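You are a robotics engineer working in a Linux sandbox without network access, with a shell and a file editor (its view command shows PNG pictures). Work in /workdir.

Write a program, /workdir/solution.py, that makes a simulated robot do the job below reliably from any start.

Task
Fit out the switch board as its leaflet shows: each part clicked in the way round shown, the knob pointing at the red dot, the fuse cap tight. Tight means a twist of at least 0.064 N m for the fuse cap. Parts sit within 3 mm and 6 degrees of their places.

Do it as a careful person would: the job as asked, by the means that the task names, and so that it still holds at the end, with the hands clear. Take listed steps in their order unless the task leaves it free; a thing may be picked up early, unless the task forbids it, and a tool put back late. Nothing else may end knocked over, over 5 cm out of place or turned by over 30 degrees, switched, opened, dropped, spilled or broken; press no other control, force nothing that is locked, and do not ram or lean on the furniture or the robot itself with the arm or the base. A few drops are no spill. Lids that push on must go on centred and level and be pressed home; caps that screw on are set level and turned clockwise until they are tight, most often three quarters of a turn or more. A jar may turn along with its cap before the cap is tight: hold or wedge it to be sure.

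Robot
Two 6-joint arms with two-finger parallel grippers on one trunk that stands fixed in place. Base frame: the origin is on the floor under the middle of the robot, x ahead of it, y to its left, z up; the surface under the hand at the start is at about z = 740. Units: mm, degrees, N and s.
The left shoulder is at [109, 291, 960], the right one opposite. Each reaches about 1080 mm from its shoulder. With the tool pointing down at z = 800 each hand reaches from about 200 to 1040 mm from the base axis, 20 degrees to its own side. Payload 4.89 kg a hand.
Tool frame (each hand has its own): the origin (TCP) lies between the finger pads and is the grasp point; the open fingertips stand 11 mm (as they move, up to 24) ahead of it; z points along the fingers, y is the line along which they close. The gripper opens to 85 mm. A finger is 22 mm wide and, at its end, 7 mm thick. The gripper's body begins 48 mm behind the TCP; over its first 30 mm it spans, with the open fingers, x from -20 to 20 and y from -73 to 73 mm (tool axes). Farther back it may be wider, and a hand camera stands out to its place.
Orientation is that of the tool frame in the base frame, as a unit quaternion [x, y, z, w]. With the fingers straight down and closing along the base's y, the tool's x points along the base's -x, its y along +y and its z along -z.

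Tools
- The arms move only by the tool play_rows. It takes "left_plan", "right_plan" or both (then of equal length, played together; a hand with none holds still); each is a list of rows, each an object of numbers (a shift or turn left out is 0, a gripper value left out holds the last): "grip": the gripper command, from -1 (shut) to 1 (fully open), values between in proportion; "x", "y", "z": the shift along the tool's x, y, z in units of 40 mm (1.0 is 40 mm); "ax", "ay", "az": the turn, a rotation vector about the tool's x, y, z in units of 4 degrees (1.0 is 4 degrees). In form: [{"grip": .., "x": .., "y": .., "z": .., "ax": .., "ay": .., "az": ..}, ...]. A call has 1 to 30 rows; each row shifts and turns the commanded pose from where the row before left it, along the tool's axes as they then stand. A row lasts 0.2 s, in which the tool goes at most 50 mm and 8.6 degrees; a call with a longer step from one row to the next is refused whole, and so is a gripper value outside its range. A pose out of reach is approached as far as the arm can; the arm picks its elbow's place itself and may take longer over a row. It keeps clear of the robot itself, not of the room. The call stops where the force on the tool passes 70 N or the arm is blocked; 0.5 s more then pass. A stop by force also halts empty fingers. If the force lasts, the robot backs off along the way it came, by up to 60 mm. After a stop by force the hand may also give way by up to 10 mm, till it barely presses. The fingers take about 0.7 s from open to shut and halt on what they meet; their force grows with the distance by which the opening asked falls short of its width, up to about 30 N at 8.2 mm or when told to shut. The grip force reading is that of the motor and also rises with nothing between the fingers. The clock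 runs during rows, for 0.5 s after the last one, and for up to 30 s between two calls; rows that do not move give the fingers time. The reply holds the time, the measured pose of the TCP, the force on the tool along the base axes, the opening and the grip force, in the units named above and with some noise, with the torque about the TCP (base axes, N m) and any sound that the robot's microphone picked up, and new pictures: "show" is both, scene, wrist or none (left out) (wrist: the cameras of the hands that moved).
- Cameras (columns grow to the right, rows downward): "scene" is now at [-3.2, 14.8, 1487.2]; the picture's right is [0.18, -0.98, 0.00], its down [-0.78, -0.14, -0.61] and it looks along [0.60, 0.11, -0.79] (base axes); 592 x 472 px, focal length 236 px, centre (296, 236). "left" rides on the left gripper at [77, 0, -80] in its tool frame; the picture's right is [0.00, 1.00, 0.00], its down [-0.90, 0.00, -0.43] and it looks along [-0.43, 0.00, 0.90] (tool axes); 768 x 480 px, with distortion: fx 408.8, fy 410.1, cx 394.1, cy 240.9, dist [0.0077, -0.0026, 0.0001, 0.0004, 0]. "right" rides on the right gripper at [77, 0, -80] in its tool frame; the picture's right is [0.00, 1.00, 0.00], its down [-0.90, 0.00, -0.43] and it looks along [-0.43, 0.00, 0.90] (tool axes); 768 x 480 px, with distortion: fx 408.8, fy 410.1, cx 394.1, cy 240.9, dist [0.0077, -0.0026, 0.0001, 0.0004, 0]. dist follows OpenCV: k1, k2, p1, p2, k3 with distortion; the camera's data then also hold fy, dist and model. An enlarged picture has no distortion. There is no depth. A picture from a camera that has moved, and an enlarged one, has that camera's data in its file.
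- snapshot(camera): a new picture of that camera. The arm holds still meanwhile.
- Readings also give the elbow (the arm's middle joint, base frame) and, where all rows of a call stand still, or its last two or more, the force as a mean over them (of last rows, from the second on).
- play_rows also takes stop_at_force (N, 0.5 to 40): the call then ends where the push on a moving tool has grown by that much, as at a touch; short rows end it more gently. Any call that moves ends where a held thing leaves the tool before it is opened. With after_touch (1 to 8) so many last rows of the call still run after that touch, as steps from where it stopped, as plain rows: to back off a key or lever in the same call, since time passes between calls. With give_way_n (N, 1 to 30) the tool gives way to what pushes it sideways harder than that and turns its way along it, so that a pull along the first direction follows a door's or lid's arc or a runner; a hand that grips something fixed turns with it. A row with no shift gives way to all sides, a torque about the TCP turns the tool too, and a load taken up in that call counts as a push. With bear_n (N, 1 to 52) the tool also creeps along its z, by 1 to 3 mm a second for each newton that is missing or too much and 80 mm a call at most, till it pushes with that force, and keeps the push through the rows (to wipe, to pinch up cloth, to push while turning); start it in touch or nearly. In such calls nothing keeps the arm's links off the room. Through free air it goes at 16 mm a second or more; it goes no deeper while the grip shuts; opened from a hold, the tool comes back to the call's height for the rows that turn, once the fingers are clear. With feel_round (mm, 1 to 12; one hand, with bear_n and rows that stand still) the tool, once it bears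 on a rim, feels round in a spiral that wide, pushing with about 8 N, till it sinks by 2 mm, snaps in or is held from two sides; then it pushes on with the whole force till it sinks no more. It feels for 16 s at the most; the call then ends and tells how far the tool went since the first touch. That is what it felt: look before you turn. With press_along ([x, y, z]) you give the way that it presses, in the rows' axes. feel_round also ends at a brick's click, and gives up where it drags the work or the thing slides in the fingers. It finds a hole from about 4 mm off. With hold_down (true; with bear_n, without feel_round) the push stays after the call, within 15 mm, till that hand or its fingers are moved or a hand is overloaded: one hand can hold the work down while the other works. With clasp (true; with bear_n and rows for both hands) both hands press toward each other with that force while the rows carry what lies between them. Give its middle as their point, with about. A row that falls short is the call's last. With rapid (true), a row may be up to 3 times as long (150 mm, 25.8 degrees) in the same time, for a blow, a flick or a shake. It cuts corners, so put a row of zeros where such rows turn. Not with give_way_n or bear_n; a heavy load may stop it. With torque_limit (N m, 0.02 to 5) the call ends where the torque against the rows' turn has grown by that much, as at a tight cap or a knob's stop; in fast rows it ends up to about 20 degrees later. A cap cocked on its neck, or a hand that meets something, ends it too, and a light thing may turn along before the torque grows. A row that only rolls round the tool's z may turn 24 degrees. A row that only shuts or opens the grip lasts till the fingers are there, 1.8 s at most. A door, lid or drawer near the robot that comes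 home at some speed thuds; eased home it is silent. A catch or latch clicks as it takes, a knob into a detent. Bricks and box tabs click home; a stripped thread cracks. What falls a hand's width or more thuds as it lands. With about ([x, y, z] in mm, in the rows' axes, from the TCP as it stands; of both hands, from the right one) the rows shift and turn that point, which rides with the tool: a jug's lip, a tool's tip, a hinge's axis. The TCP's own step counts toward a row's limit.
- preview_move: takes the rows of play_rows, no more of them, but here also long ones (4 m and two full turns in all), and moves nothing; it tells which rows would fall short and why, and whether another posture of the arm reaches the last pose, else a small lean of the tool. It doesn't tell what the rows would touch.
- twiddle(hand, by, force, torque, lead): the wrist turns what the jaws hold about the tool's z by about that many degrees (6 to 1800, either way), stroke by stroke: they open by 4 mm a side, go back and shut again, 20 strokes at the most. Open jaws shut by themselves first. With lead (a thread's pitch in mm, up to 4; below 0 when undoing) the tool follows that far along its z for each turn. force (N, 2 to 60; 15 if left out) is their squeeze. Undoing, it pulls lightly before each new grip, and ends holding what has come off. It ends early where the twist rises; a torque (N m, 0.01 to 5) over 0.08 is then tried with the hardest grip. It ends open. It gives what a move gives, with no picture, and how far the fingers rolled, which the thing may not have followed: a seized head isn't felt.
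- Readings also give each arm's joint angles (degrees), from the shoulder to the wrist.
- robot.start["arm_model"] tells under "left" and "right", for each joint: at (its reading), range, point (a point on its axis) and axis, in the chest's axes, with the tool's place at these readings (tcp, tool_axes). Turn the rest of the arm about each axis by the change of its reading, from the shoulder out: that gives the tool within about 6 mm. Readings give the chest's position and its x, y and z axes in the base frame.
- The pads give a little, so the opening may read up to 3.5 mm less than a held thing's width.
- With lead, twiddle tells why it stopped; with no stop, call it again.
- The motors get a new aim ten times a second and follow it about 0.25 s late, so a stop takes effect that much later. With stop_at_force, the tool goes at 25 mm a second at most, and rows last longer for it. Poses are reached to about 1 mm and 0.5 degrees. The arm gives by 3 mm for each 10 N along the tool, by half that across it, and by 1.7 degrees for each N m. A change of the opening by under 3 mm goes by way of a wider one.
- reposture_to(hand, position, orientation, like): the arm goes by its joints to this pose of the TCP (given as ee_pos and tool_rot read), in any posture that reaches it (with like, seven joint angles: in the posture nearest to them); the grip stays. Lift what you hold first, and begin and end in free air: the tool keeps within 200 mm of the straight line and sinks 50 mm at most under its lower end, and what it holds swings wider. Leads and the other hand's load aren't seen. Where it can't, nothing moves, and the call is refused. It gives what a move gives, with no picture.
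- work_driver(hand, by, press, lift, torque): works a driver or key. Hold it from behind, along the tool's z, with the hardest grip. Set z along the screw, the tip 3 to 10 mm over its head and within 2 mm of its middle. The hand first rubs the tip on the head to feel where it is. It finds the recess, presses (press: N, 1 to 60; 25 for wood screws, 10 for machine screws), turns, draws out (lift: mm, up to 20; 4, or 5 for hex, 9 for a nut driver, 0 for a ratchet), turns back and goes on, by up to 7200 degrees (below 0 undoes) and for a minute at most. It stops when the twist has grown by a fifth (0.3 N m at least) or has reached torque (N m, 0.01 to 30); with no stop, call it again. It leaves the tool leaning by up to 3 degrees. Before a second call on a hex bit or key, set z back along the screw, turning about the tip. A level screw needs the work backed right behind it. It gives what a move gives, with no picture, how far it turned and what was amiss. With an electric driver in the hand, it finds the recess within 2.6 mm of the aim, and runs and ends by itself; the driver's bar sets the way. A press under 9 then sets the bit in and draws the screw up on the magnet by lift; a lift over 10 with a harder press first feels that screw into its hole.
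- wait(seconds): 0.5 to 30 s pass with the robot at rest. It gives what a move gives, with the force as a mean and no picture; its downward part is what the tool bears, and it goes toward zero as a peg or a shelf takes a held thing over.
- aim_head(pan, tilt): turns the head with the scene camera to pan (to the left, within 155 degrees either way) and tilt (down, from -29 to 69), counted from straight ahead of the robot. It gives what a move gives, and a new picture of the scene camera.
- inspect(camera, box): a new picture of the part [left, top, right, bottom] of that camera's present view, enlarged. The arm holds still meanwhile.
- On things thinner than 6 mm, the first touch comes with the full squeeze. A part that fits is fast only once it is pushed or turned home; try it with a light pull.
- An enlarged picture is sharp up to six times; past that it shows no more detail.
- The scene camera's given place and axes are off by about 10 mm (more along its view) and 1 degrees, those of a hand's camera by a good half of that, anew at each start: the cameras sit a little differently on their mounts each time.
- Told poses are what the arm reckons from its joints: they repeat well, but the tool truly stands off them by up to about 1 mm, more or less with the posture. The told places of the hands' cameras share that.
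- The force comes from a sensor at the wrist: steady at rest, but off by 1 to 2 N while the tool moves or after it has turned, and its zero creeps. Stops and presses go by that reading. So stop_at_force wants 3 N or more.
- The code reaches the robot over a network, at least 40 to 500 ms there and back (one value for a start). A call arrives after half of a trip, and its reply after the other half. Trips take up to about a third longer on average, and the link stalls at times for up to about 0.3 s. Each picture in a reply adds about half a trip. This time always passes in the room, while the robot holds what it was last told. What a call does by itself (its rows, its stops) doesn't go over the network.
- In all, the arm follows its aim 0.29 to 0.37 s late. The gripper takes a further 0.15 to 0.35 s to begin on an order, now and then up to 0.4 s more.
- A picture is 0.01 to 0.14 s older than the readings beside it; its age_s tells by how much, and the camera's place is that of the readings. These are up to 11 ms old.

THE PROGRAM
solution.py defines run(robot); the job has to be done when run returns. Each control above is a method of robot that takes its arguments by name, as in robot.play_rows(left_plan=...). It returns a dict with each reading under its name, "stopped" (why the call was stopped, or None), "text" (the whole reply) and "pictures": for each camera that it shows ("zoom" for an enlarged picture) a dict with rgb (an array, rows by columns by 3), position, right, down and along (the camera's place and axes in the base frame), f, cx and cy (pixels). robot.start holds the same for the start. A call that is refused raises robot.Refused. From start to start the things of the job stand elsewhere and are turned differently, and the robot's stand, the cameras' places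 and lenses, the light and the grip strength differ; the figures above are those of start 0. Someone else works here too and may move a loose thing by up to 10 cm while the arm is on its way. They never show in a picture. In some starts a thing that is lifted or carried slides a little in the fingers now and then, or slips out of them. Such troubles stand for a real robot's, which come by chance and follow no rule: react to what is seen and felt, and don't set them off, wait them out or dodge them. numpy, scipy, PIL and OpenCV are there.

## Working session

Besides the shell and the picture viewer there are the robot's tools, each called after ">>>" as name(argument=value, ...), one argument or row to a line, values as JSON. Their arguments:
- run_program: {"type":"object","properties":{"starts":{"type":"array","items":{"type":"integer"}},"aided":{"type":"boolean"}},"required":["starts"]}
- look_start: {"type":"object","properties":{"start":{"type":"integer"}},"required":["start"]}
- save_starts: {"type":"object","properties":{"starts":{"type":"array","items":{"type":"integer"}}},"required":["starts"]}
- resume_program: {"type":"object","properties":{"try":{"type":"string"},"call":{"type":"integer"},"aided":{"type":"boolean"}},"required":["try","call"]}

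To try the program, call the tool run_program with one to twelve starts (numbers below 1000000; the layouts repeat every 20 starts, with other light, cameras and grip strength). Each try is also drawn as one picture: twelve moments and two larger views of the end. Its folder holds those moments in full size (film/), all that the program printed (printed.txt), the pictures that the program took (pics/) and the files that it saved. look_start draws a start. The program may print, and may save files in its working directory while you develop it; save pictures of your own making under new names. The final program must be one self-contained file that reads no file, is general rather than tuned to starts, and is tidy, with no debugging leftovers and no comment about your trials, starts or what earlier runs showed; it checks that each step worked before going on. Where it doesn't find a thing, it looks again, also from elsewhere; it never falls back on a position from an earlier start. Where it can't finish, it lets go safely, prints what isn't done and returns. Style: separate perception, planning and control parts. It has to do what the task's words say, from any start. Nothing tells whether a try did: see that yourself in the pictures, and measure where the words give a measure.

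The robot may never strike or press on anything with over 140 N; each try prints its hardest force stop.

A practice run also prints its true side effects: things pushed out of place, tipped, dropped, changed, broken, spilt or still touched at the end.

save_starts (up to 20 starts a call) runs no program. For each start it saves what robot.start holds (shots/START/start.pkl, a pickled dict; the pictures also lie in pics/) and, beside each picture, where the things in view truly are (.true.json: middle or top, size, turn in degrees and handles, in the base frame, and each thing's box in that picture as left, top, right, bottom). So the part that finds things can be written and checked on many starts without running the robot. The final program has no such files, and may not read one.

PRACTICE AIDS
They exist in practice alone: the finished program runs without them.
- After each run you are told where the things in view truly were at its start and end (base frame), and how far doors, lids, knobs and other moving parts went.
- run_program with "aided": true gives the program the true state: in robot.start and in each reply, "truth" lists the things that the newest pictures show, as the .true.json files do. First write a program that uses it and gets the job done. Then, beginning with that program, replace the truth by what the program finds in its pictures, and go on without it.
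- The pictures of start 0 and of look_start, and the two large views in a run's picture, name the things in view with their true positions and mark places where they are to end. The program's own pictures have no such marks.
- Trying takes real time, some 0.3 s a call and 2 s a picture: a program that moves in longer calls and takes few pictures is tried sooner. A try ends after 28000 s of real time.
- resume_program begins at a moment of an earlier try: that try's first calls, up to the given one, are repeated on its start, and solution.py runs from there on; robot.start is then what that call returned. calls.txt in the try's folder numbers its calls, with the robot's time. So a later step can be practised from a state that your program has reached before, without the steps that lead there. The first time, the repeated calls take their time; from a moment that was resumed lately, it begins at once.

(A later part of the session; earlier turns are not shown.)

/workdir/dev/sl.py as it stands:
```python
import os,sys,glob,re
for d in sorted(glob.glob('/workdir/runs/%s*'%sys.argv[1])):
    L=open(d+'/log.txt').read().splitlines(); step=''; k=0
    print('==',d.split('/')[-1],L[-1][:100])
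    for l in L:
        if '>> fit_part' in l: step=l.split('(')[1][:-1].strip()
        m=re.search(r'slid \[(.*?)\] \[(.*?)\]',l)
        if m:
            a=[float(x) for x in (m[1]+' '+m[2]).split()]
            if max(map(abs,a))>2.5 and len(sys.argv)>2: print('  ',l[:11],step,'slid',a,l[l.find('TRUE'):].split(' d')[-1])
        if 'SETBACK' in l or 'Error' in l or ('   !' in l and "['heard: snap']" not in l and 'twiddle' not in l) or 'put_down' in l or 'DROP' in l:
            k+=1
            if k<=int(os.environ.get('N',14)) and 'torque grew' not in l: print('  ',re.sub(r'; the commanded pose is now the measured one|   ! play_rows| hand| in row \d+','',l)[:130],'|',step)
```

>>> run_program(
  starts=[57,44,48,51,54,56,59,60,61,62,63,65],
  aided=true,
)

```text
start 57: the program ran to its end; ended at 667 s after 323 calls; force stops 0; side effects: none; picture: runs/029_start57/film.png
truly, at the start (base frame, mm): mounting panel middle [756.0, 107.0, 768.0], turned -84.0 degrees; white fuse middle [633.0, -175.0, 760.0], turned -90.0 degrees; light switch middle [470.0, 487.0, 758.0], turned -36.0 degrees; light switch middle [487.0, 344.0, 758.0], turned 82.0 degrees; light switch middle [724.0, 417.0, 762.0], turned -90.0 degrees; light switch middle [742.0, 307.0, 762.0], turned -148.0 degrees; fan regulator middle [987.0, 372.0, 760.0], turned -72.0 degrees; fuse holder middle [820.0, 448.0, 763.0], turned 64.0 degrees; indicator lamp middle [673.0, 552.0, 757.0], turned 140.0 degrees; power switch middle [724.0, 363.0, 762.0], turned -90.0 degrees; socket module middle [832.0, 323.0, 760.0], turned 5.0 degrees; blank module middle [626.0, 363.0, 760.0], turned -179.0 degrees; fuse cap middle [545.0, -93.0, 749.0], turned -68.0 degrees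; face plate middle [787.0, -227.0, 760.0], turned 15.0 degrees; regulator knob middle [477.0, -61.0, 747.0], turned 9.0 degrees; white parts tray middle [728.0, -175.0, 749.0], turned -90.0 degrees
truly, at the end (base frame, mm): mounting panel middle [756.0, 107.0, 768.0], turned -84.0 degrees; light switch middle [793.0, 100.0, 793.0], turned -84.0 degrees; light switch middle [790.0, 122.0, 793.0], turned -84.0 degrees; light switch middle [788.0, 145.0, 793.0], turned -84.0 degrees; light switch middle [785.0, 167.0, 793.0], turned -84.0 degrees; fan regulator middle [796.0, 66.0, 795.0], turned -83.0 degrees; fuse holder middle [715.0, 159.0, 794.0], turned -84.0 degrees; indicator lamp middle [717.0, 137.0, 792.0], turned 97.0 degrees; power switch middle [721.0, 114.0, 793.0], turned -84.0 degrees; socket module middle [724.0, 81.0, 791.0], turned -84.0 degrees; blank module middle [728.0, 47.0, 791.0], turned 96.0 degrees; face plate middle [756.0, 107.0, 801.0], turned 96.0 degrees; regulator knob middle [796.0, 66.0, 815.0], turned -84.0 degrees; green duster middle [648.0, 654.0, 753.0], its own corners [[602.0, 594.0, 746.0], [615.0, 602.0, 753.0], [589.0, 619.0, 747.0], [645.0, 587.0, 753.0]], 29% lying open; yellow cloth middle [668.0, -452.0, 759.0], its own corners [[765.0, -526.0, 741.0], [721.0, -431.0, 741.0], [555.0, -361.0, 741.0], [694.0, -448.0, 787.0]], 27% lying open

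start 44: the program ran to its end; ended at 702 s after 324 calls; force stops 0; side effects: none; picture: runs/029_start44/film.png
truly, at the start (base frame, mm): mounting panel middle [764.0, -45.0, 768.0], turned -85.0 degrees; white fuse middle [633.0, -325.0, 760.0], turned -90.0 degrees; light switch middle [604.0, 314.0, 762.0], turned -5.0 degrees; light switch middle [530.0, 220.0, 758.0], turned -82.0 degrees; light switch middle [724.0, 267.0, 762.0], turned -90.0 degrees; light switch middle [705.0, 159.0, 762.0], turned -108.0 degrees; fan regulator middle [526.0, 124.0, 760.0], turned 79.0 degrees; fuse holder middle [820.0, 150.0, 763.0], turned 112.0 degrees; indicator lamp middle [919.0, 215.0, 757.0], turned 51.0 degrees; power switch middle [748.0, 222.0, 762.0], turned -78.0 degrees; socket module middle [591.0, 55.0, 756.0], turned -76.0 degrees; blank module middle [637.0, 202.0, 760.0], turned 74.0 degrees; fuse cap middle [544.0, -431.0, 749.0], turned -92.0 degrees; face plate middle [768.0, -325.0, 760.0], turned -90.0 degrees; regulator knob middle [539.0, -186.0, 747.0], turned -100.0 degrees; white parts tray middle [728.0, 240.0, 747.0], turned -90.0 degrees
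truly, at the end (base frame, mm): mounting panel middle [764.0, -45.0, 768.0], turned -86.0 degrees; light switch middle [801.0, -54.0, 793.0], turned -86.0 degrees; light switch middle [799.0, -31.0, 793.0], turned -86.0 degrees; light switch middle [797.0, -9.0, 793.0], turned -86.0 degrees; light switch middle [795.0, 14.0, 793.0], turned -86.0 degrees; fan regulator middle [803.0, -87.0, 795.0], turned -86.0 degrees; fuse holder middle [725.0, 8.0, 794.0], turned -86.0 degrees; indicator lamp middle [727.0, -14.0, 792.0], turned 95.0 degrees; power switch middle [729.0, -37.0, 793.0], turned -86.0 degrees; socket module middle [731.0, -70.0, 791.0], turned -86.0 degrees; blank module middle [734.0, -104.0, 791.0], turned 95.0 degrees; fuse cap middle [725.0, 8.0, 817.0], turned 89.0 degrees; face plate middle [764.0, -45.0, 801.0], turned -86.0 degrees; regulator knob middle [803.0, -87.0, 815.0], turned -85.0 degrees; yellow cloth middle [668.0, -602.0, 759.0], its own corners [[765.0, -676.0, 741.0], [721.0, -581.0, 741.0], [555.0, -511.0, 741.0], [694.0, -598.0, 787.0]], 27% lying open; green duster middle [648.0, 504.0, 753.0], its own corners [[602.0, 444.0, 746.0], [615.0, 452.0, 753.0], [589.0, 469.0, 747.0], [645.0, 437.0, 753.0]], 29% lying open

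start 48: the program ran to its end; ended at 666 s after 352 calls; force stops 0; side effects: none; picture: runs/029_start48/film.png
truly, at the start (base frame, mm): mounting panel middle [732.0, 7.0, 768.0], turned -93.0 degrees; white fuse middle [633.0, -275.0, 760.0], turned -90.0 degrees; light switch middle [640.0, 370.0, 762.0], turned -90.0 degrees; light switch middle [638.0, 281.0, 762.0], turned 25.0 degrees; light switch middle [750.0, 316.0, 762.0], turned -5.0 degrees; light switch middle [783.0, 200.0, 762.0], turned 157.0 degrees; fan regulator middle [656.0, 443.0, 760.0], turned -138.0 degrees; fuse holder middle [995.0, 268.0, 759.0], turned 174.0 degrees; indicator lamp middle [475.0, 151.0, 757.0], turned -92.0 degrees; power switch middle [724.0, 263.0, 762.0], turned -90.0 degrees; socket module middle [525.0, 340.0, 756.0], turned 172.0 degrees; blank module middle [554.0, 166.0, 756.0], turned -33.0 degrees; fuse cap middle [534.0, -366.0, 749.0], turned 126.0 degrees; face plate middle [842.0, -334.0, 760.0], turned -150.0 degrees; regulator knob middle [492.0, -134.0, 747.0], turned 163.0 degrees; white parts tray middle [728.0, -275.0, 749.0], turned -90.0 degrees
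truly, at the end (base frame, mm): mounting panel middle [732.0, 7.0, 768.0], turned -93.0 degrees; light switch middle [767.0, -6.0, 793.0], turned -93.0 degrees; light switch middle [769.0, 39.0, 793.0], turned -93.0 degrees; light switch middle [768.0, 16.0, 793.0], turned -93.0 degrees; light switch middle [770.0, 61.0, 793.0], turned -92.0 degrees; fan regulator middle [765.0, -40.0, 795.0], turned -93.0 degrees; fuse holder middle [700.0, 65.0, 794.0], turned -93.0 degrees; indicator lamp middle [699.0, 42.0, 792.0], turned -93.0 degrees; power switch middle [698.0, 20.0, 793.0], turned -93.0 degrees; socket module middle [696.0, -14.0, 791.0], turned -93.0 degrees; blank module middle [695.0, -48.0, 791.0], turned -93.0 degrees; fuse cap middle [700.0, 65.0, 816.0], turned -51.0 degrees; face plate middle [732.0, 7.0, 801.0], turned -93.0 degrees; regulator knob middle [765.0, -40.0, 815.0], turned -93.0 degrees; green duster middle [648.0, 554.0, 753.0], its own corners [[602.0, 494.0, 746.0], [615.0, 502.0, 753.0], [589.0, 519.0, 747.0], [645.0, 487.0, 753.0]], 29% lying open; yellow cloth middle [668.0, -552.0, 759.0], its own corners [[765.0, -626.0, 741.0], [721.0, -531.0, 741.0], [555.0, -461.0, 741.0], [694.0, -548.0, 787.0]], 27% lying open

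start 51: the program ran to its end; ended at 710 s after 350 calls; force stops 0; side effects: none; picture: runs/029_start51/film.png
truly, at the start (base frame, mm): mounting panel middle [531.0, 18.0, 768.0], turned -172.0 degrees; white fuse middle [533.0, -275.0, 760.0], turned -90.0 degrees; light switch middle [533.0, 442.0, 751.0], turned 86.0 degrees; light switch middle [460.0, 329.0, 758.0], turned -175.0 degrees; light switch middle [591.0, 319.0, 762.0], turned -172.0 degrees; light switch middle [604.0, 198.0, 762.0], turned -96.0 degrees; fan regulator middle [645.0, 444.0, 760.0], turned 11.0 degrees; fuse holder middle [723.0, 28.0, 759.0], turned 69.0 degrees; indicator lamp middle [647.0, 344.0, 761.0], turned -132.0 degrees; power switch middle [624.0, 263.0, 762.0], turned -90.0 degrees; socket module middle [873.0, 317.0, 756.0], turned -65.0 degrees; blank module middle [676.0, 237.0, 760.0], turned -172.0 degrees; fuse cap middle [514.0, -425.0, 749.0], turned 14.0 degrees; face plate middle [643.0, -288.0, 760.0], turned -89.0 degrees; regulator knob middle [512.0, -233.0, 751.0], turned 121.0 degrees; green duster middle [548.0, 554.0, 753.0], its own corners [[502.0, 494.0, 746.0], [515.0, 502.0, 753.0], [489.0, 519.0, 747.0], [545.0, 487.0, 753.0]], 29% lying open
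truly, at the end (base frame, mm): mounting panel middle [530.0, 18.0, 768.0], turned -172.0 degrees; light switch middle [524.0, -18.0, 793.0], turned -172.0 degrees; light switch middle [546.0, -15.0, 793.0], turned -172.0 degrees; light switch middle [569.0, -12.0, 793.0], turned -172.0 degrees; light switch middle [591.0, -9.0, 793.0], turned -172.0 degrees; fan regulator middle [491.0, -22.0, 795.0], turned -172.0 degrees; fuse holder middle [581.0, 61.0, 794.0], turned -172.0 degrees; indicator lamp middle [559.0, 57.0, 792.0], turned -172.0 degrees; power switch middle [537.0, 54.0, 793.0], turned -172.0 degrees; socket module middle [503.0, 50.0, 791.0], turned -172.0 degrees; blank module middle [470.0, 45.0, 791.0], turned -172.0 degrees; fuse cap middle [581.0, 61.0, 816.0], turned -170.0 degrees; face plate middle [530.0, 18.0, 801.0], turned -172.0 degrees; regulator knob middle [491.0, -22.0, 815.0], turned -172.0 degrees; green duster middle [548.0, 554.0, 753.0], its own corners [[502.0, 494.0, 746.0], [515.0, 502.0, 753.0], [489.0, 519.0, 747.0], [545.0, 487.0, 753.0]], 29% lying open; yellow cloth middle [568.0, -552.0, 759.0], its own corners [[665.0, -626.0, 741.0], [621.0, -531.0, 741.0], [455.0, -461.0, 741.0], [594.0, -548.0, 787.0]], 27% lying open

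start 54: the program ran to its end; ended at 777 s after 373 calls; force stops 0; side effects: none; picture: runs/029_start54/film.png
truly, at the start (base frame, mm): mounting panel middle [736.0, -74.0, 768.0], turned -1.0 degrees; white fuse middle [633.0, -325.0, 760.0], turned -90.0 degrees; light switch middle [625.0, 311.0, 762.0], turned 52.0 degrees; light switch middle [537.0, 211.0, 758.0], turned -61.0 degrees; light switch middle [724.0, 267.0, 762.0], turned -90.0 degrees; light switch middle [724.0, 160.0, 762.0], turned -90.0 degrees; fan regulator middle [441.0, 291.0, 760.0], turned 118.0 degrees; fuse holder middle [565.0, -74.0, 759.0], turned 176.0 degrees; indicator lamp middle [724.0, 82.0, 751.0], turned 107.0 degrees; power switch middle [713.0, 211.0, 762.0], turned 172.0 degrees; socket module middle [519.0, 98.0, 756.0], turned -94.0 degrees; blank module middle [761.0, 392.0, 756.0], turned 57.0 degrees; fuse cap middle [595.0, -474.0, 749.0], turned -6.0 degrees; face plate middle [795.0, -386.0, 760.0], turned -77.0 degrees; regulator knob middle [502.0, -237.0, 747.0], turned -29.0 degrees; white parts tray middle [728.0, 240.0, 747.0], turned -90.0 degrees
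truly, at the end (base frame, mm): mounting panel middle [736.0, -74.0, 768.0], turned -1.0 degrees; light switch middle [747.0, -39.0, 793.0], turned -1.0 degrees; light switch middle [725.0, -38.0, 793.0], turned -1.0 degrees; light switch middle [702.0, -38.0, 793.0], turned -1.0 degrees; light switch middle [680.0, -37.0, 793.0], turned -1.0 degrees; fan regulator middle [781.0, -39.0, 795.0], turned -1.0 degrees; fuse holder middle [679.0, -108.0, 794.0], turned -1.0 degrees; indicator lamp middle [701.0, -108.0, 792.0], turned -1.0 degrees; power switch middle [724.0, -109.0, 793.0], turned -1.0 degrees; socket module middle [758.0, -109.0, 791.0], turned 0.0 degrees; blank module middle [791.0, -109.0, 791.0], turned -1.0 degrees; face plate middle [736.0, -74.0, 801.0], turned -1.0 degrees; regulator knob middle [781.0, -39.0, 815.0], turned -1.0 degrees; yellow cloth middle [669.0, -601.0, 759.0], its own corners [[765.0, -675.0, 741.0], [721.0, -581.0, 741.0], [555.0, -510.0, 741.0], [694.0, -597.0, 787.0]], 27% lying open; green duster middle [648.0, 504.0, 753.0], its own corners [[602.0, 444.0, 746.0], [615.0, 452.0, 753.0], [589.0, 469.0, 747.0], [645.0, 437.0, 753.0]], 29% lying open

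start 56: the program ran to its end; ended at 721 s after 326 calls; force stops 0; side effects: none; picture: runs/029_start56/film.png
truly, at the start (base frame, mm): mounting panel middle [757.0, 5.0, 768.0], turned 20.0 degrees; white fuse middle [683.0, -275.0, 760.0], turned -90.0 degrees; light switch middle [717.0, 369.0, 762.0], turned 167.0 degrees; light switch middle [690.0, 263.0, 762.0], turned -90.0 degrees; light switch middle [774.0, 317.0, 762.0], turned -90.0 degrees; light switch middle [787.0, 213.0, 762.0], turned -116.0 degrees; fan regulator middle [875.0, 314.0, 764.0], turned 79.0 degrees; fuse holder middle [581.0, 205.0, 759.0], turned -121.0 degrees; indicator lamp middle [662.0, 377.0, 761.0], turned -165.0 degrees; power switch middle [774.0, 263.0, 762.0], turned -90.0 degrees; socket module middle [860.0, 245.0, 760.0], turned -90.0 degrees; blank module middle [1028.0, 274.0, 756.0], turned -103.0 degrees; fuse cap middle [699.0, -380.0, 753.0], turned 127.0 degrees; face plate middle [818.0, -275.0, 760.0], turned -90.0 degrees; regulator knob middle [592.0, -211.0, 747.0], turned -78.0 degrees; green duster middle [698.0, 554.0, 753.0], its own corners [[652.0, 494.0, 746.0], [665.0, 502.0, 753.0], [639.0, 519.0, 747.0], [695.0, 487.0, 753.0]], 29% lying open
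truly, at the end (base frame, mm): mounting panel middle [757.0, 5.0, 768.0], turned 20.0 degrees; light switch middle [756.0, 41.0, 793.0], turned 20.0 degrees; light switch middle [713.0, 26.0, 793.0], turned 20.0 degrees; light switch middle [735.0, 34.0, 793.0], turned 21.0 degrees; light switch middle [692.0, 18.0, 793.0], turned 20.0 degrees; fan regulator middle [787.0, 53.0, 795.0], turned 20.0 degrees; fuse holder middle [716.0, -47.0, 794.0], turned 20.0 degrees; indicator lamp middle [737.0, -40.0, 792.0], turned -160.0 degrees; power switch middle [758.0, -32.0, 793.0], turned 20.0 degrees; socket module middle [790.0, -20.0, 791.0], turned 20.0 degrees; blank module middle [822.0, -9.0, 791.0], turned -160.0 degrees; fuse cap middle [716.0, -47.0, 816.0], turned -51.0 degrees; face plate middle [757.0, 5.0, 801.0], turned -160.0 degrees; regulator knob middle [787.0, 53.0, 815.0], turned 20.0 degrees; green duster middle [698.0, 554.0, 753.0], its own corners [[652.0, 494.0, 746.0], [665.0, 502.0, 753.0], [639.0, 519.0, 747.0], [695.0, 487.0, 753.0]], 29% lying open; yellow cloth middle [718.0, -552.0, 759.0], its own corners [[815.0, -626.0, 741.0], [771.0, -531.0, 741.0], [605.0, -461.0, 741.0], [744.0, -548.0, 787.0]], 27% lying open

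start 59: the program ran to its end; ended at 815 s after 347 calls; force stops 0; side effects: none; picture: runs/029_start59/film.png
truly, at the start (base frame, mm): mounting panel middle [666.0, 50.0, 768.0], turned -92.0 degrees; white fuse middle [583.0, -225.0, 760.0], turned -90.0 degrees; light switch middle [446.0, 327.0, 758.0], turned 6.0 degrees; light switch middle [493.0, 308.0, 751.0], turned 43.0 degrees; light switch middle [674.0, 367.0, 762.0], turned -90.0 degrees; light switch middle [702.0, 247.0, 762.0], turned -163.0 degrees; fan regulator middle [784.0, 526.0, 760.0], turned 10.0 degrees; fuse holder middle [812.0, 147.0, 759.0], turned -174.0 degrees; indicator lamp middle [423.0, 455.0, 757.0], turned 113.0 degrees; power switch middle [648.0, 320.0, 762.0], turned 44.0 degrees; socket module middle [456.0, 186.0, 756.0], turned -110.0 degrees; blank module middle [850.0, 353.0, 756.0], turned -179.0 degrees; fuse cap middle [556.0, -296.0, 753.0], turned -65.0 degrees; face plate middle [718.0, -225.0, 760.0], turned -90.0 degrees; regulator knob middle [580.0, -125.0, 751.0], turned 98.0 degrees; white parts tray middle [678.0, 340.0, 747.0], turned -90.0 degrees
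truly, at the end (base frame, mm): mounting panel middle [666.0, 50.0, 768.0], turned -92.0 degrees; light switch middle [702.0, 60.0, 793.0], turned -92.0 degrees; light switch middle [701.0, 38.0, 793.0], turned -92.0 degrees; light switch middle [703.0, 83.0, 793.0], turned -92.0 degrees; light switch middle [704.0, 105.0, 793.0], turned -92.0 degrees; fan regulator middle [700.0, 4.0, 795.0], turned -92.0 degrees; fuse holder middle [633.0, 108.0, 794.0], turned -92.0 degrees; indicator lamp middle [633.0, 85.0, 792.0], turned 88.0 degrees; power switch middle [632.0, 63.0, 793.0], turned -92.0 degrees; socket module middle [631.0, 29.0, 791.0], turned -92.0 degrees; blank module middle [630.0, -5.0, 791.0], turned 88.0 degrees; fuse cap middle [633.0, 107.0, 816.0], turned 112.0 degrees; face plate middle [666.0, 50.0, 801.0], turned -92.0 degrees; regulator knob middle [700.0, 4.0, 815.0], turned -91.0 degrees; green duster middle [598.0, 604.0, 753.0], its own corners [[552.0, 544.0, 746.0], [565.0, 552.0, 753.0], [539.0, 569.0, 747.0], [595.0, 537.0, 753.0]], 29% lying open; yellow cloth middle [618.0, -502.0, 759.0], its own corners [[715.0, -576.0, 741.0], [671.0, -481.0, 741.0], [505.0, -411.0, 741.0], [644.0, -498.0, 787.0]], 27% lying open

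start 60: the program ran to its end; ended at 735 s after 374 calls; force stops 0; side effects: none; picture: runs/029_start60/film.png
truly, at the start (base frame, mm): mounting panel middle [549.0, 69.0, 768.0], turned 174.0 degrees; white fuse middle [533.0, -225.0, 760.0], turned -90.0 degrees; light switch middle [569.0, 417.0, 762.0], turned -11.0 degrees; light switch middle [540.0, 313.0, 762.0], turned -90.0 degrees; light switch middle [735.0, 386.0, 762.0], turned 146.0 degrees; light switch middle [710.0, 238.0, 762.0], turned 107.0 degrees; fan regulator middle [425.0, 458.0, 760.0], turned 179.0 degrees; fuse holder middle [593.0, 253.0, 763.0], turned -78.0 degrees; indicator lamp middle [402.0, 224.0, 757.0], turned 73.0 degrees; power switch middle [600.0, 309.0, 762.0], turned -15.0 degrees; socket module middle [717.0, 489.0, 756.0], turned -84.0 degrees; blank module middle [383.0, 313.0, 756.0], turned 165.0 degrees; fuse cap middle [530.0, -336.0, 753.0], turned -171.0 degrees; face plate middle [706.0, -277.0, 760.0], turned -84.0 degrees; regulator knob middle [428.0, -148.0, 747.0], turned -143.0 degrees; white parts tray middle [628.0, 340.0, 747.0], turned -90.0 degrees
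truly, at the end (base frame, mm): mounting panel middle [549.0, 68.0, 768.0], turned 174.0 degrees; light switch middle [557.0, 33.0, 793.0], turned 174.0 degrees; light switch middle [579.0, 30.0, 793.0], turned 174.0 degrees; light switch middle [534.0, 35.0, 793.0], turned 174.0 degrees; light switch middle [602.0, 28.0, 793.0], turned 175.0 degrees; fan regulator middle [501.0, 38.0, 795.0], turned 174.0 degrees; fuse holder middle [609.0, 98.0, 794.0], turned 174.0 degrees; indicator lamp middle [586.0, 100.0, 792.0], turned -5.0 degrees; power switch middle [564.0, 102.0, 793.0], turned 174.0 degrees; socket module middle [530.0, 106.0, 791.0], turned 174.0 degrees; blank module middle [497.0, 109.0, 791.0], turned 175.0 degrees; fuse cap middle [609.0, 98.0, 816.0], turned 10.0 degrees; face plate middle [549.0, 68.0, 801.0], turned -6.0 degrees; regulator knob middle [501.0, 38.0, 815.0], turned 174.0 degrees; green duster middle [548.0, 604.0, 753.0], its own corners [[502.0, 544.0, 746.0], [515.0, 552.0, 753.0], [489.0, 569.0, 747.0], [545.0, 537.0, 753.0]], 29% lying open; yellow cloth middle [568.0, -502.0, 759.0], its own corners [[665.0, -576.0, 741.0], [621.0, -481.0, 741.0], [455.0, -411.0, 741.0], [594.0, -498.0, 787.0]], 27% lying open

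start 61: the program ran to its end; ended at 649 s after 320 calls; force stops 0; side effects: none; picture: runs/029_start61/film.png
truly, at the start (base frame, mm): mounting panel middle [677.0, 6.0, 768.0], turned -93.0 degrees; white fuse middle [583.0, -275.0, 760.0], turned -90.0 degrees; light switch middle [395.0, 264.0, 758.0], turned -169.0 degrees; light switch middle [590.0, 263.0, 762.0], turned -90.0 degrees; light switch middle [674.0, 317.0, 762.0], turned -90.0 degrees; light switch middle [661.0, 217.0, 762.0], turned -19.0 degrees; fan regulator middle [791.0, 377.0, 764.0], turned -7.0 degrees; fuse holder middle [509.0, 139.0, 759.0], turned -76.0 degrees; indicator lamp middle [612.0, 445.0, 757.0], turned -98.0 degrees; power switch middle [739.0, 302.0, 762.0], turned 100.0 degrees; socket module middle [584.0, 349.0, 760.0], turned 71.0 degrees; blank module middle [461.0, 268.0, 756.0], turned 67.0 degrees; fuse cap middle [564.0, -310.0, 753.0], turned -166.0 degrees; face plate middle [718.0, -275.0, 760.0], turned -90.0 degrees; regulator knob middle [446.0, -124.0, 747.0], turned 41.0 degrees; white parts tray middle [678.0, 290.0, 747.0], turned -90.0 degrees
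truly, at the end (base frame, mm): mounting panel middle [677.0, 5.0, 768.0], turned -93.0 degrees; light switch middle [712.0, -8.0, 793.0], turned -93.0 degrees; light switch middle [714.0, 37.0, 793.0], turned -93.0 degrees; light switch middle [713.0, 15.0, 793.0], turned -93.0 degrees; light switch middle [715.0, 60.0, 793.0], turned -93.0 degrees; fan regulator middle [709.0, -41.0, 795.0], turned -93.0 degrees; fuse holder middle [645.0, 63.0, 794.0], turned -93.0 degrees; indicator lamp middle [644.0, 41.0, 792.0], turned -93.0 degrees; power switch middle [643.0, 19.0, 793.0], turned -93.0 degrees; socket module middle [641.0, -15.0, 791.0], turned -93.0 degrees; blank module middle [639.0, -49.0, 791.0], turned 87.0 degrees; face plate middle [677.0, 5.0, 801.0], turned -93.0 degrees; regulator knob middle [709.0, -41.0, 815.0], turned -93.0 degrees; green duster middle [598.0, 554.0, 753.0], its own corners [[552.0, 494.0, 746.0], [565.0, 502.0, 753.0], [539.0, 519.0, 747.0], [595.0, 487.0, 753.0]], 29% lying open; yellow cloth middle [618.0, -552.0, 759.0], its own corners [[715.0, -626.0, 741.0], [671.0, -531.0, 741.0], [505.0, -461.0, 741.0], [644.0, -548.0, 787.0]], 27% lying open

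start 62: the program ran to its end; ended at 719 s after 328 calls; force stops 0; side effects: none; picture: runs/029_start62/film.png
truly, at the start (base frame, mm): mounting panel middle [629.0, 22.0, 768.0], turned -178.0 degrees; white fuse middle [520.0, -230.0, 760.0], turned -91.0 degrees; light switch middle [421.0, 457.0, 758.0], turned -70.0 degrees; light switch middle [557.0, 311.0, 762.0], turned -90.0 degrees; light switch middle [647.0, 366.0, 762.0], turned -20.0 degrees; light switch middle [624.0, 260.0, 762.0], turned -90.0 degrees; fan regulator middle [516.0, 494.0, 760.0], turned -70.0 degrees; fuse holder middle [359.0, 233.0, 759.0], turned 102.0 degrees; indicator lamp middle [641.0, 527.0, 757.0], turned -82.0 degrees; power switch middle [624.0, 313.0, 762.0], turned -90.0 degrees; socket module middle [707.0, 177.0, 756.0], turned 19.0 degrees; blank module middle [558.0, 176.0, 756.0], turned -65.0 degrees; fuse cap middle [501.0, -268.0, 753.0], turned 158.0 degrees; face plate middle [697.0, -295.0, 760.0], turned 2.0 degrees; regulator knob middle [505.0, -135.0, 751.0], turned -17.0 degrees; green duster middle [548.0, 604.0, 753.0], its own corners [[502.0, 544.0, 746.0], [515.0, 552.0, 753.0], [489.0, 569.0, 747.0], [545.0, 537.0, 753.0]], 29% lying open
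truly, at the end (base frame, mm): mounting panel middle [629.0, 22.0, 768.0], turned -178.0 degrees; light switch middle [619.0, -14.0, 793.0], turned -178.0 degrees; light switch middle [664.0, -12.0, 793.0], turned -178.0 degrees; light switch middle [641.0, -13.0, 793.0], turned -178.0 degrees; light switch middle [686.0, -12.0, 793.0], turned -178.0 degrees; fan regulator middle [585.0, -15.0, 795.0], turned -178.0 degrees; fuse holder middle [684.0, 59.0, 794.0], turned -178.0 degrees; indicator lamp middle [661.0, 58.0, 792.0], turned 1.0 degrees; power switch middle [639.0, 57.0, 793.0], turned -178.0 degrees; socket module middle [605.0, 56.0, 791.0], turned -178.0 degrees; blank module middle [571.0, 55.0, 791.0], turned -178.0 degrees; fuse cap middle [684.0, 59.0, 816.0], turned -13.0 degrees; face plate middle [629.0, 22.0, 801.0], turned 2.0 degrees; regulator knob middle [585.0, -15.0, 815.0], turned -178.0 degrees; green duster middle [548.0, 604.0, 753.0], its own corners [[502.0, 544.0, 746.0], [515.0, 552.0, 753.0], [489.0, 569.0, 747.0], [545.0, 537.0, 753.0]], 29% lying open; yellow cloth middle [568.0, -502.0, 759.0], its own corners [[665.0, -576.0, 741.0], [621.0, -481.0, 741.0], [455.0, -411.0, 741.0], [594.0, -498.0, 787.0]], 27% lying open

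start 63: the program ran to its end; ended at 662 s after 330 calls; force stops 0; side effects: none; picture: runs/029_start63/film.png
truly, at the start (base frame, mm): mounting panel middle [705.0, 11.0, 768.0], turned -90.0 degrees; white fuse middle [579.0, -285.0, 760.0], turned -84.0 degrees; light switch middle [654.0, 447.0, 758.0], turned 135.0 degrees; light switch middle [571.0, 260.0, 762.0], turned -76.0 degrees; light switch middle [674.0, 317.0, 762.0], turned -90.0 degrees; light switch middle [668.0, 193.0, 762.0], turned -112.0 degrees; fan regulator middle [918.0, 296.0, 760.0], turned -49.0 degrees; fuse holder middle [574.0, 325.0, 763.0], turned -173.0 degrees; indicator lamp middle [411.0, 366.0, 757.0], turned -163.0 degrees; power switch middle [684.0, 243.0, 762.0], turned 114.0 degrees; socket module middle [551.0, -38.0, 756.0], turned 74.0 degrees; blank module middle [511.0, 269.0, 756.0], turned -4.0 degrees; fuse cap middle [552.0, -340.0, 753.0], turned 53.0 degrees; face plate middle [743.0, -327.0, 760.0], turned 160.0 degrees; regulator knob middle [483.0, -237.0, 747.0], turned -54.0 degrees; white parts tray middle [673.0, -276.0, 749.0], turned -84.0 degrees
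truly, at the end (base frame, mm): mounting panel middle [705.0, 11.0, 768.0], turned -90.0 degrees; light switch middle [740.0, 0.0, 793.0], turned -90.0 degrees; light switch middle [740.0, 45.0, 793.0], turned -90.0 degrees; light switch middle [740.0, 23.0, 793.0], turned -90.0 degrees; light switch middle [739.0, 68.0, 793.0], turned -90.0 degrees; fan regulator middle [740.0, -33.0, 795.0], turned -89.0 degrees; fuse holder middle [669.0, 67.0, 794.0], turned -90.0 degrees; indicator lamp middle [670.0, 45.0, 792.0], turned -90.0 degrees; power switch middle [670.0, 22.0, 793.0], turned -90.0 degrees; socket module middle [670.0, -11.0, 791.0], turned -89.0 degrees; blank module middle [670.0, -45.0, 791.0], turned -90.0 degrees; face plate middle [705.0, 11.0, 801.0], turned 90.0 degrees; regulator knob middle [740.0, -33.0, 815.0], turned -89.0 degrees; green duster middle [598.0, 554.0, 753.0], its own corners [[552.0, 494.0, 746.0], [565.0, 502.0, 753.0], [539.0, 519.0, 747.0], [595.0, 487.0, 753.0]], 29% lying open; yellow cloth middle [618.0, -552.0, 759.0], its own corners [[715.0, -626.0, 741.0], [671.0, -531.0, 741.0], [505.0, -461.0, 741.0], [644.0, -548.0, 787.0]], 27% lying open

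start 65: the program ran to its end; ended at 503 s after 230 calls; force stops 0; side effects: none; picture: runs/029_start65/film.png
truly, at the start (base frame, mm): mounting panel middle [694.0, 26.0, 768.0], turned -179.0 degrees; white fuse middle [583.0, -275.0, 760.0], turned -90.0 degrees; light switch middle [606.0, 358.0, 762.0], turned 107.0 degrees; light switch middle [590.0, 263.0, 762.0], turned -90.0 degrees; light switch middle [670.0, 281.0, 762.0], turned 98.0 degrees; light switch middle [713.0, 201.0, 762.0], turned 47.0 degrees; fan regulator middle [899.0, 289.0, 760.0], turned 16.0 degrees; fuse holder middle [457.0, 354.0, 759.0], turned 157.0 degrees; indicator lamp middle [522.0, 471.0, 757.0], turned -163.0 degrees; power switch middle [784.0, 263.0, 762.0], turned 145.0 degrees; socket module middle [481.0, 174.0, 756.0], turned -68.0 degrees; blank module middle [687.0, 343.0, 760.0], turned 25.0 degrees; fuse cap middle [477.0, -282.0, 749.0], turned 24.0 degrees; face plate middle [716.0, -301.0, 760.0], turned -111.0 degrees; regulator knob middle [541.0, -118.0, 747.0], turned -5.0 degrees; white parts tray middle [678.0, 290.0, 747.0], turned -90.0 degrees
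truly, at the end (base frame, mm): mounting panel middle [694.0, 26.0, 768.0], turned -179.0 degrees; light switch middle [684.0, -10.0, 793.0], turned -179.0 degrees; light switch middle [706.0, -9.0, 793.0], turned -179.0 degrees; light switch middle [729.0, -9.0, 793.0], turned -179.0 degrees; light switch middle [751.0, -8.0, 793.0], turned -179.0 degrees; fan regulator middle [650.0, -10.0, 795.0], turned -179.0 degrees; fuse holder middle [749.0, 62.0, 794.0], turned -179.0 degrees; indicator lamp middle [727.0, 61.0, 792.0], turned -179.0 degrees; power switch middle [705.0, 61.0, 793.0], turned -179.0 degrees; socket module middle [481.0, 174.0, 756.0], turned -81.0 degrees; blank module middle [637.0, 60.0, 791.0], turned 1.0 degrees; fuse cap middle [477.0, -282.0, 749.0], turned 24.0 degrees; face plate middle [716.0, -301.0, 760.0], turned -111.0 degrees; regulator knob middle [541.0, -118.0, 747.0], turned -5.0 degrees; green duster middle [598.0, 554.0, 753.0], its own corners [[552.0, 494.0, 746.0], [565.0, 502.0, 753.0], [539.0, 519.0, 747.0], [595.0, 487.0, 753.0]], 29% lying open; yellow cloth middle [618.0, -552.0, 759.0], its own corners [[715.0, -626.0, 741.0], [671.0, -531.0, 741.0], [505.0, -461.0, 741.0], [644.0, -548.0, 787.0]], 27% lying open
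CRASH      ~~~~~~~^^^^^^^^^^^^^^^^^^^^^^^^^^^^^^^^^^^^^
                  self.fingertips + unit(back) * min(np.linalg.norm(back), OVERRUN), span=180)
                  ^^^^^^^^^^^^^^^^^^^^^^^^^^^^^^^^^^^^^^^^^^^^^^^^^^^^^^^^^^^^^^^^^^^^^^^^^^^^
TypeError: _si2() got an unexpected keyword argument 'span'
```

```bash
cd /workdir && cat dev/debug.py && cat dev/build.sh && N=14 python3 dev/sl.py 029
```

```text
# ---- development logging
import pickle as _pk, time as _time, io as _io, traceback as _tb
np.set_printoptions(precision=1,suppress=True,linewidth=250)
_G={'t':0,'n':0,'truth':[],'views':0,'depth':0,'rec':0}
_LOG=open('log.txt','w')
def _log(*a): print(f"{_G['n']:4d} {_G['t']:6.1f}",*a,file=_LOG,flush=True)
def _d(x):
    if isinstance(x,Thing): return f'<{x.kind.name} {x.pose[:3,3].round(1)} y{bearing(x.pose[:3,1])-90:.1f} t{x.tilt:.1f} s{x.score:.2f}>'
    if isinstance(x,np.ndarray) and x.shape==(4,4): return f'[{x[:3,3].round(1)} y{wrap(bearing(x[:3,1])-90):.1f} t{angle_between(x[:3,2],-UP):.1f}]'
    if isinstance(x,Transfer): return f'T({x.thing.kind.name} s{x.side} w{x.width} o{x.opening} {_d(x.pick)} {_d(x.place)})'
    if isinstance(x,(list,tuple)): return '('+' '.join(map(_d,x))+')'
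    if isinstance(x,View): return f'v{getattr(x,"idx","?")}'
    if isinstance(x,Arm): return x.name[0].upper()
    if isinstance(x,Step): return x.kind.name
    if isinstance(x,Kind): return x.name
    if isinstance(x,float): return f'{x:.2f}'
    if isinstance(x,(int,str,bool,type(None),np.ndarray)): return str(x)
    return ''
class _P(_pk.Pickler):
    def persistent_id(s,o):
        if isinstance(o,Kind):
            if o.name=='mounting panel': return 'board_after(%d)'%[n for n in range(_G['job'].done,-1,-1) if board_after(n) is o][0]
            return [k for k,v in globals().items() if v is o][0]
        if isinstance(o,Family): return 'FAMILIES[%d]'%FAMILIES.index(o)
        if isinstance(o,Step): return 'STEPS[%d]'%STEPS.index(o)
        if isinstance(o,Thing): return ('thing',o.kind,o.pose,o.score,o.checked)
        if isinstance(o,Camera): return ('camera',dict(o.__dict__))
        if isinstance(o,Scene): return ('scene',dict(o.__dict__))
        if isinstance(o,View): return ('view',o.idx,dict(o.camera.__dict__),list(o.covers))
def _rec(name,args):
    _G['rec']+=1
    with open(f'rec_{_G["rec"]:03d}_{name}.pkl','wb') as f: _P(f).dump(args)
    return f'#{_G["rec"]}'
def _truth(t,tool=None):
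    if not isinstance(t,Thing): return ''
    m=t.middle if tool is None else t.moved(tool).middle
    T=[g for g in _G['truth'] if 'size' in g and (max(g['size'])>100)==(t.kind.shape.radius>60)]
    if not T: return ''
    g=min(T,key=lambda g:np.linalg.norm(m-g['centre'])+50*(t.kind.name not in g['name']))
    return f"TRUE {g['name']} d{(m-g['centre']).round(1)} y{g['yaw']} t{g['tilt']}"
def _wrap(owner,name,rec=False,post=None,top=False,pre=False):
    f=owner[name] if isinstance(owner,dict) else getattr(owner,name)
    def g(*a,**k):
        if top and _G['depth']: return f(*a,**k)
        tag=_rec(name,(a,k)) if rec else ''
        if pre: _log('>>',name,_d(a))
        t0=_time.process_time(); _G['depth']+=rec
        try: r=f(*a,**k)
        finally: _G['depth']-=rec
        dt=_time.process_time()-t0
        if not pre: _log(name,tag,_d(a) if name not in ('find_parts','plan_transfer') else '','->',_d(r),post(a,r) if post else '',f'cpu{dt:.1f}' if dt>1 else '')
        return r
    if isinstance(owner,dict): owner[name]=g
    else: setattr(owner,name,g)
class _R:
    def __init__(s,r): s.r=r; s.start=r.start; s.Refused=r.Refused
    def __getattr__(s,n):
        def f(**k):
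            r=getattr(s.r,n)(**k); _G['n']+=1; _G['t']=r.get('time_s',_G['t'])
            if n=='inspect': _G['truth']=r.get('truth') or []; _G['pic']=r['pictures']['zoom']
            ex=[l[:150] for l in r['text'].split('\n') if not l.startswith(('time_s','left_','right_','chest','head pan','left joints','right joints','truth')) and 'as much as was asked' not in l]
            if ex and n!='inspect': _log('   !',n,ex)
            return r
        return f
_look=Arm.look
def _look2(s,*a,**k):
    v=_look(s,*a,**k); _G['views']+=1; v.idx=_G['views']; v.truth=_G['truth']; p=dict(_G['pic']); p['rgb']=cv2.imencode('.jpg',np.asarray(p['rgb'],np.uint8),[1,98,cv2.IMWRITE_JPEG_SAMPLING_FACTOR,cv2.IMWRITE_JPEG_SAMPLING_FACTOR_444])[1]
    _pk.dump((p,s.told,s.opening,_G['truth']),open(f'view_{v.idx:03d}.pkl','wb')); return v
Arm.look=_look2
_si=Setback.__init__
def _si2(s,*a): _si(s,*a); _log('SETBACK',*a)
Setback.__init__=_si2
_g=globals()
def _have(o,n): return n in o if isinstance(o,dict) else hasattr(o,n)
for _o,_n,_k in [(_g,'identify',dict(rec=True,top=True,post=lambda a,r:_truth(r))),(_g,'recognise',dict(rec=True,top=True,post=lambda a,r:_truth(r)+f' chk{r and r.checked}')),(_g,'track',dict(rec=True,top=True,post=lambda a,r:_truth(r))),
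    (_g,'find_panel',{}),(_g,'find_in_seat',dict(rec=True,top=True,post=lambda a,r:_truth(r))),
    (_g,'find_in_hand',dict(rec=True,post=lambda a,r:f'slid {r.middle-a[0].middle} {turn_of(r.pose@inverse(a[0].pose))} '+_truth(r,a[1].tool))),
    (_g,'calibrate',dict(rec=True,post=lambda a,r:f'{a[0].mount[:3,3]} {turn_of(a[0].mount)} lev {a[0].level[2,3]:.1f}')),
    (Scene,'find_trays',dict(rec=True,post=lambda a,r:_d(a[0].fixtures))),(Scene,'find_parts',dict(rec=True,post=lambda a,r:'TRUE '+str({(g['name'],tuple(g['centre']),g['yaw'],g['tilt']) for v in a[1] for g in v.truth if a[2][0].name in g['name']}))),
    (Job,'plan',{}),(Job,'press',{}),(Job,'check_pointer',{}),(Job,'inspect',dict(pre=True)),(Scene,'find_plate',dict(rec=True,post=lambda a,r:_d([p for p in a[0].parts if p.kind is PLATE]))),(Scene,'find_board',dict(rec=True,post=lambda a,r:_d(a[0].board))),(Job,'aim',{}),(Job,'fit_part',dict(pre=True)),(Job,'recover',dict(pre=True)),(Job,'put_down',dict(pre=True)),
    (Arm,'screw',{}),(Arm,'holds_twist',{}),(Arm,'rub',{}),(Arm,'wiggle',{}),(Job,'lower',dict(post=lambda a,r:round(a[1].pose[2,3]-a[3][2,3],1))),(_g,'confirm_board',{}),(Arm,'grasp',dict(post=lambda a,r:a[0].opening)),
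    (Arm,'feel',dict(post=lambda a,r:f'at {(a[0].pose[:3,3]-a[1][:3,3]).round(1)} {turn_of(a[0].pose@inverse(a[1]))} F{a[0].reply[a[0].name+"_contact_force"]}'))]:
    if _have(_o,_n): _wrap(_o,_n,**_k)
_ji=Job.__init__
def _ji2(s,r): _G['job']=s; _ji(s,r)
Job.__init__=_ji2
_run=run
def run(robot):
    try: _run(_R(robot))
    except Exception: _log(_tb.format_exc()); print('CRASH',_tb.format_exc()[-300:])
    _log('END',_G['job'].done,_G['job'].sounds.count('snap'),_G['job'].sounds.count('pop'),f'cpu {_time.process_time():.0f}')
#!/bin/bash
# build.sh [extra files...]  : joins dev/src into solution.py
cd /workdir
python3 - "$@" <<'P'
import glob,sys
s='\n\n'.join(open(f).read() for f in sorted(glob.glob('dev/src/*.py')))
for f in sys.argv[1:]: s+=open(f).read()
compile(s,'solution.py','exec'); open('solution.py','w').write(s); print(len(s.splitlines()),'lines')
P
== 029_start44  324  701.5 END 14 12 0 cpu 64
== 029_start48  352  665.6 END 14 12 0 cpu 62
== 029_start51  350  709.5 END 14 12 0 cpu 68
    120  249.4 >> put_down ( L [[385.1 219.1 779.7] y90.0 t45.0]) | light switch
== 029_start54  373  776.6 END 14 12 0 cpu 102
    154  322.3 >> put_down ( L [[492.2 -14.1 766.1] y90.0 t2.0]) | indicator lamp
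    170  363.5 >> put_down ( L [[412.2   8.7 769.1] y-90.0 t45.0]) | indicator lamp
== 029_start56  326  721.1 END 14 12 0 cpu 75
    207  447.0  ['left out of reach, approached as far as the arm can: row 4 (row 4: joint 3 at its end (1 is at the shoulder); short | blank module
== 029_start57  323  666.8 END 14 12 0 cpu 62
== 029_start59  347  814.5 END 14 12 0 cpu 72
    118  284.3 >> put_down ( L [[467.2  76.7 779.7] y90.0 t45.0]) | light switch
== 029_start60  374  734.6 END 14 13 1 cpu 69
    271  519.5 SETBACK the fuse cap is not where it was seen [ 529.7 -335.4  753. ] | fuse cap
    328  655.1 SETBACK the knob does not point at the red dot | regulator knob
    343  677.5 SETBACK the knob does not point at the red dot | regulator knob
    355  702.8  ['heard: pop'] | regulator knob
== 029_start61  320  649.1 END 14 12 0 cpu 62
== 029_start62  328  718.8 END 14 13 1 cpu 79
    316  697.5  ['heard: snap, pop'] | regulator knob
== 029_start63  330  661.6 END 14 13 1 cpu 64
    319  643.1  ['heard: pop'] | regulator knob
== 029_start65  230  503.3 END 9 9 0 cpu 57
    162  362.1 SETBACK the fuse holder is not where it was seen [456.6 353.9 759. ] | fuse holder
    228  498.0  ['heard: thud', 'stopped (left): the held thing left the tool'] | socket module
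   TypeError: _si2() got an unexpected keyword argument 'span' | socket module
```

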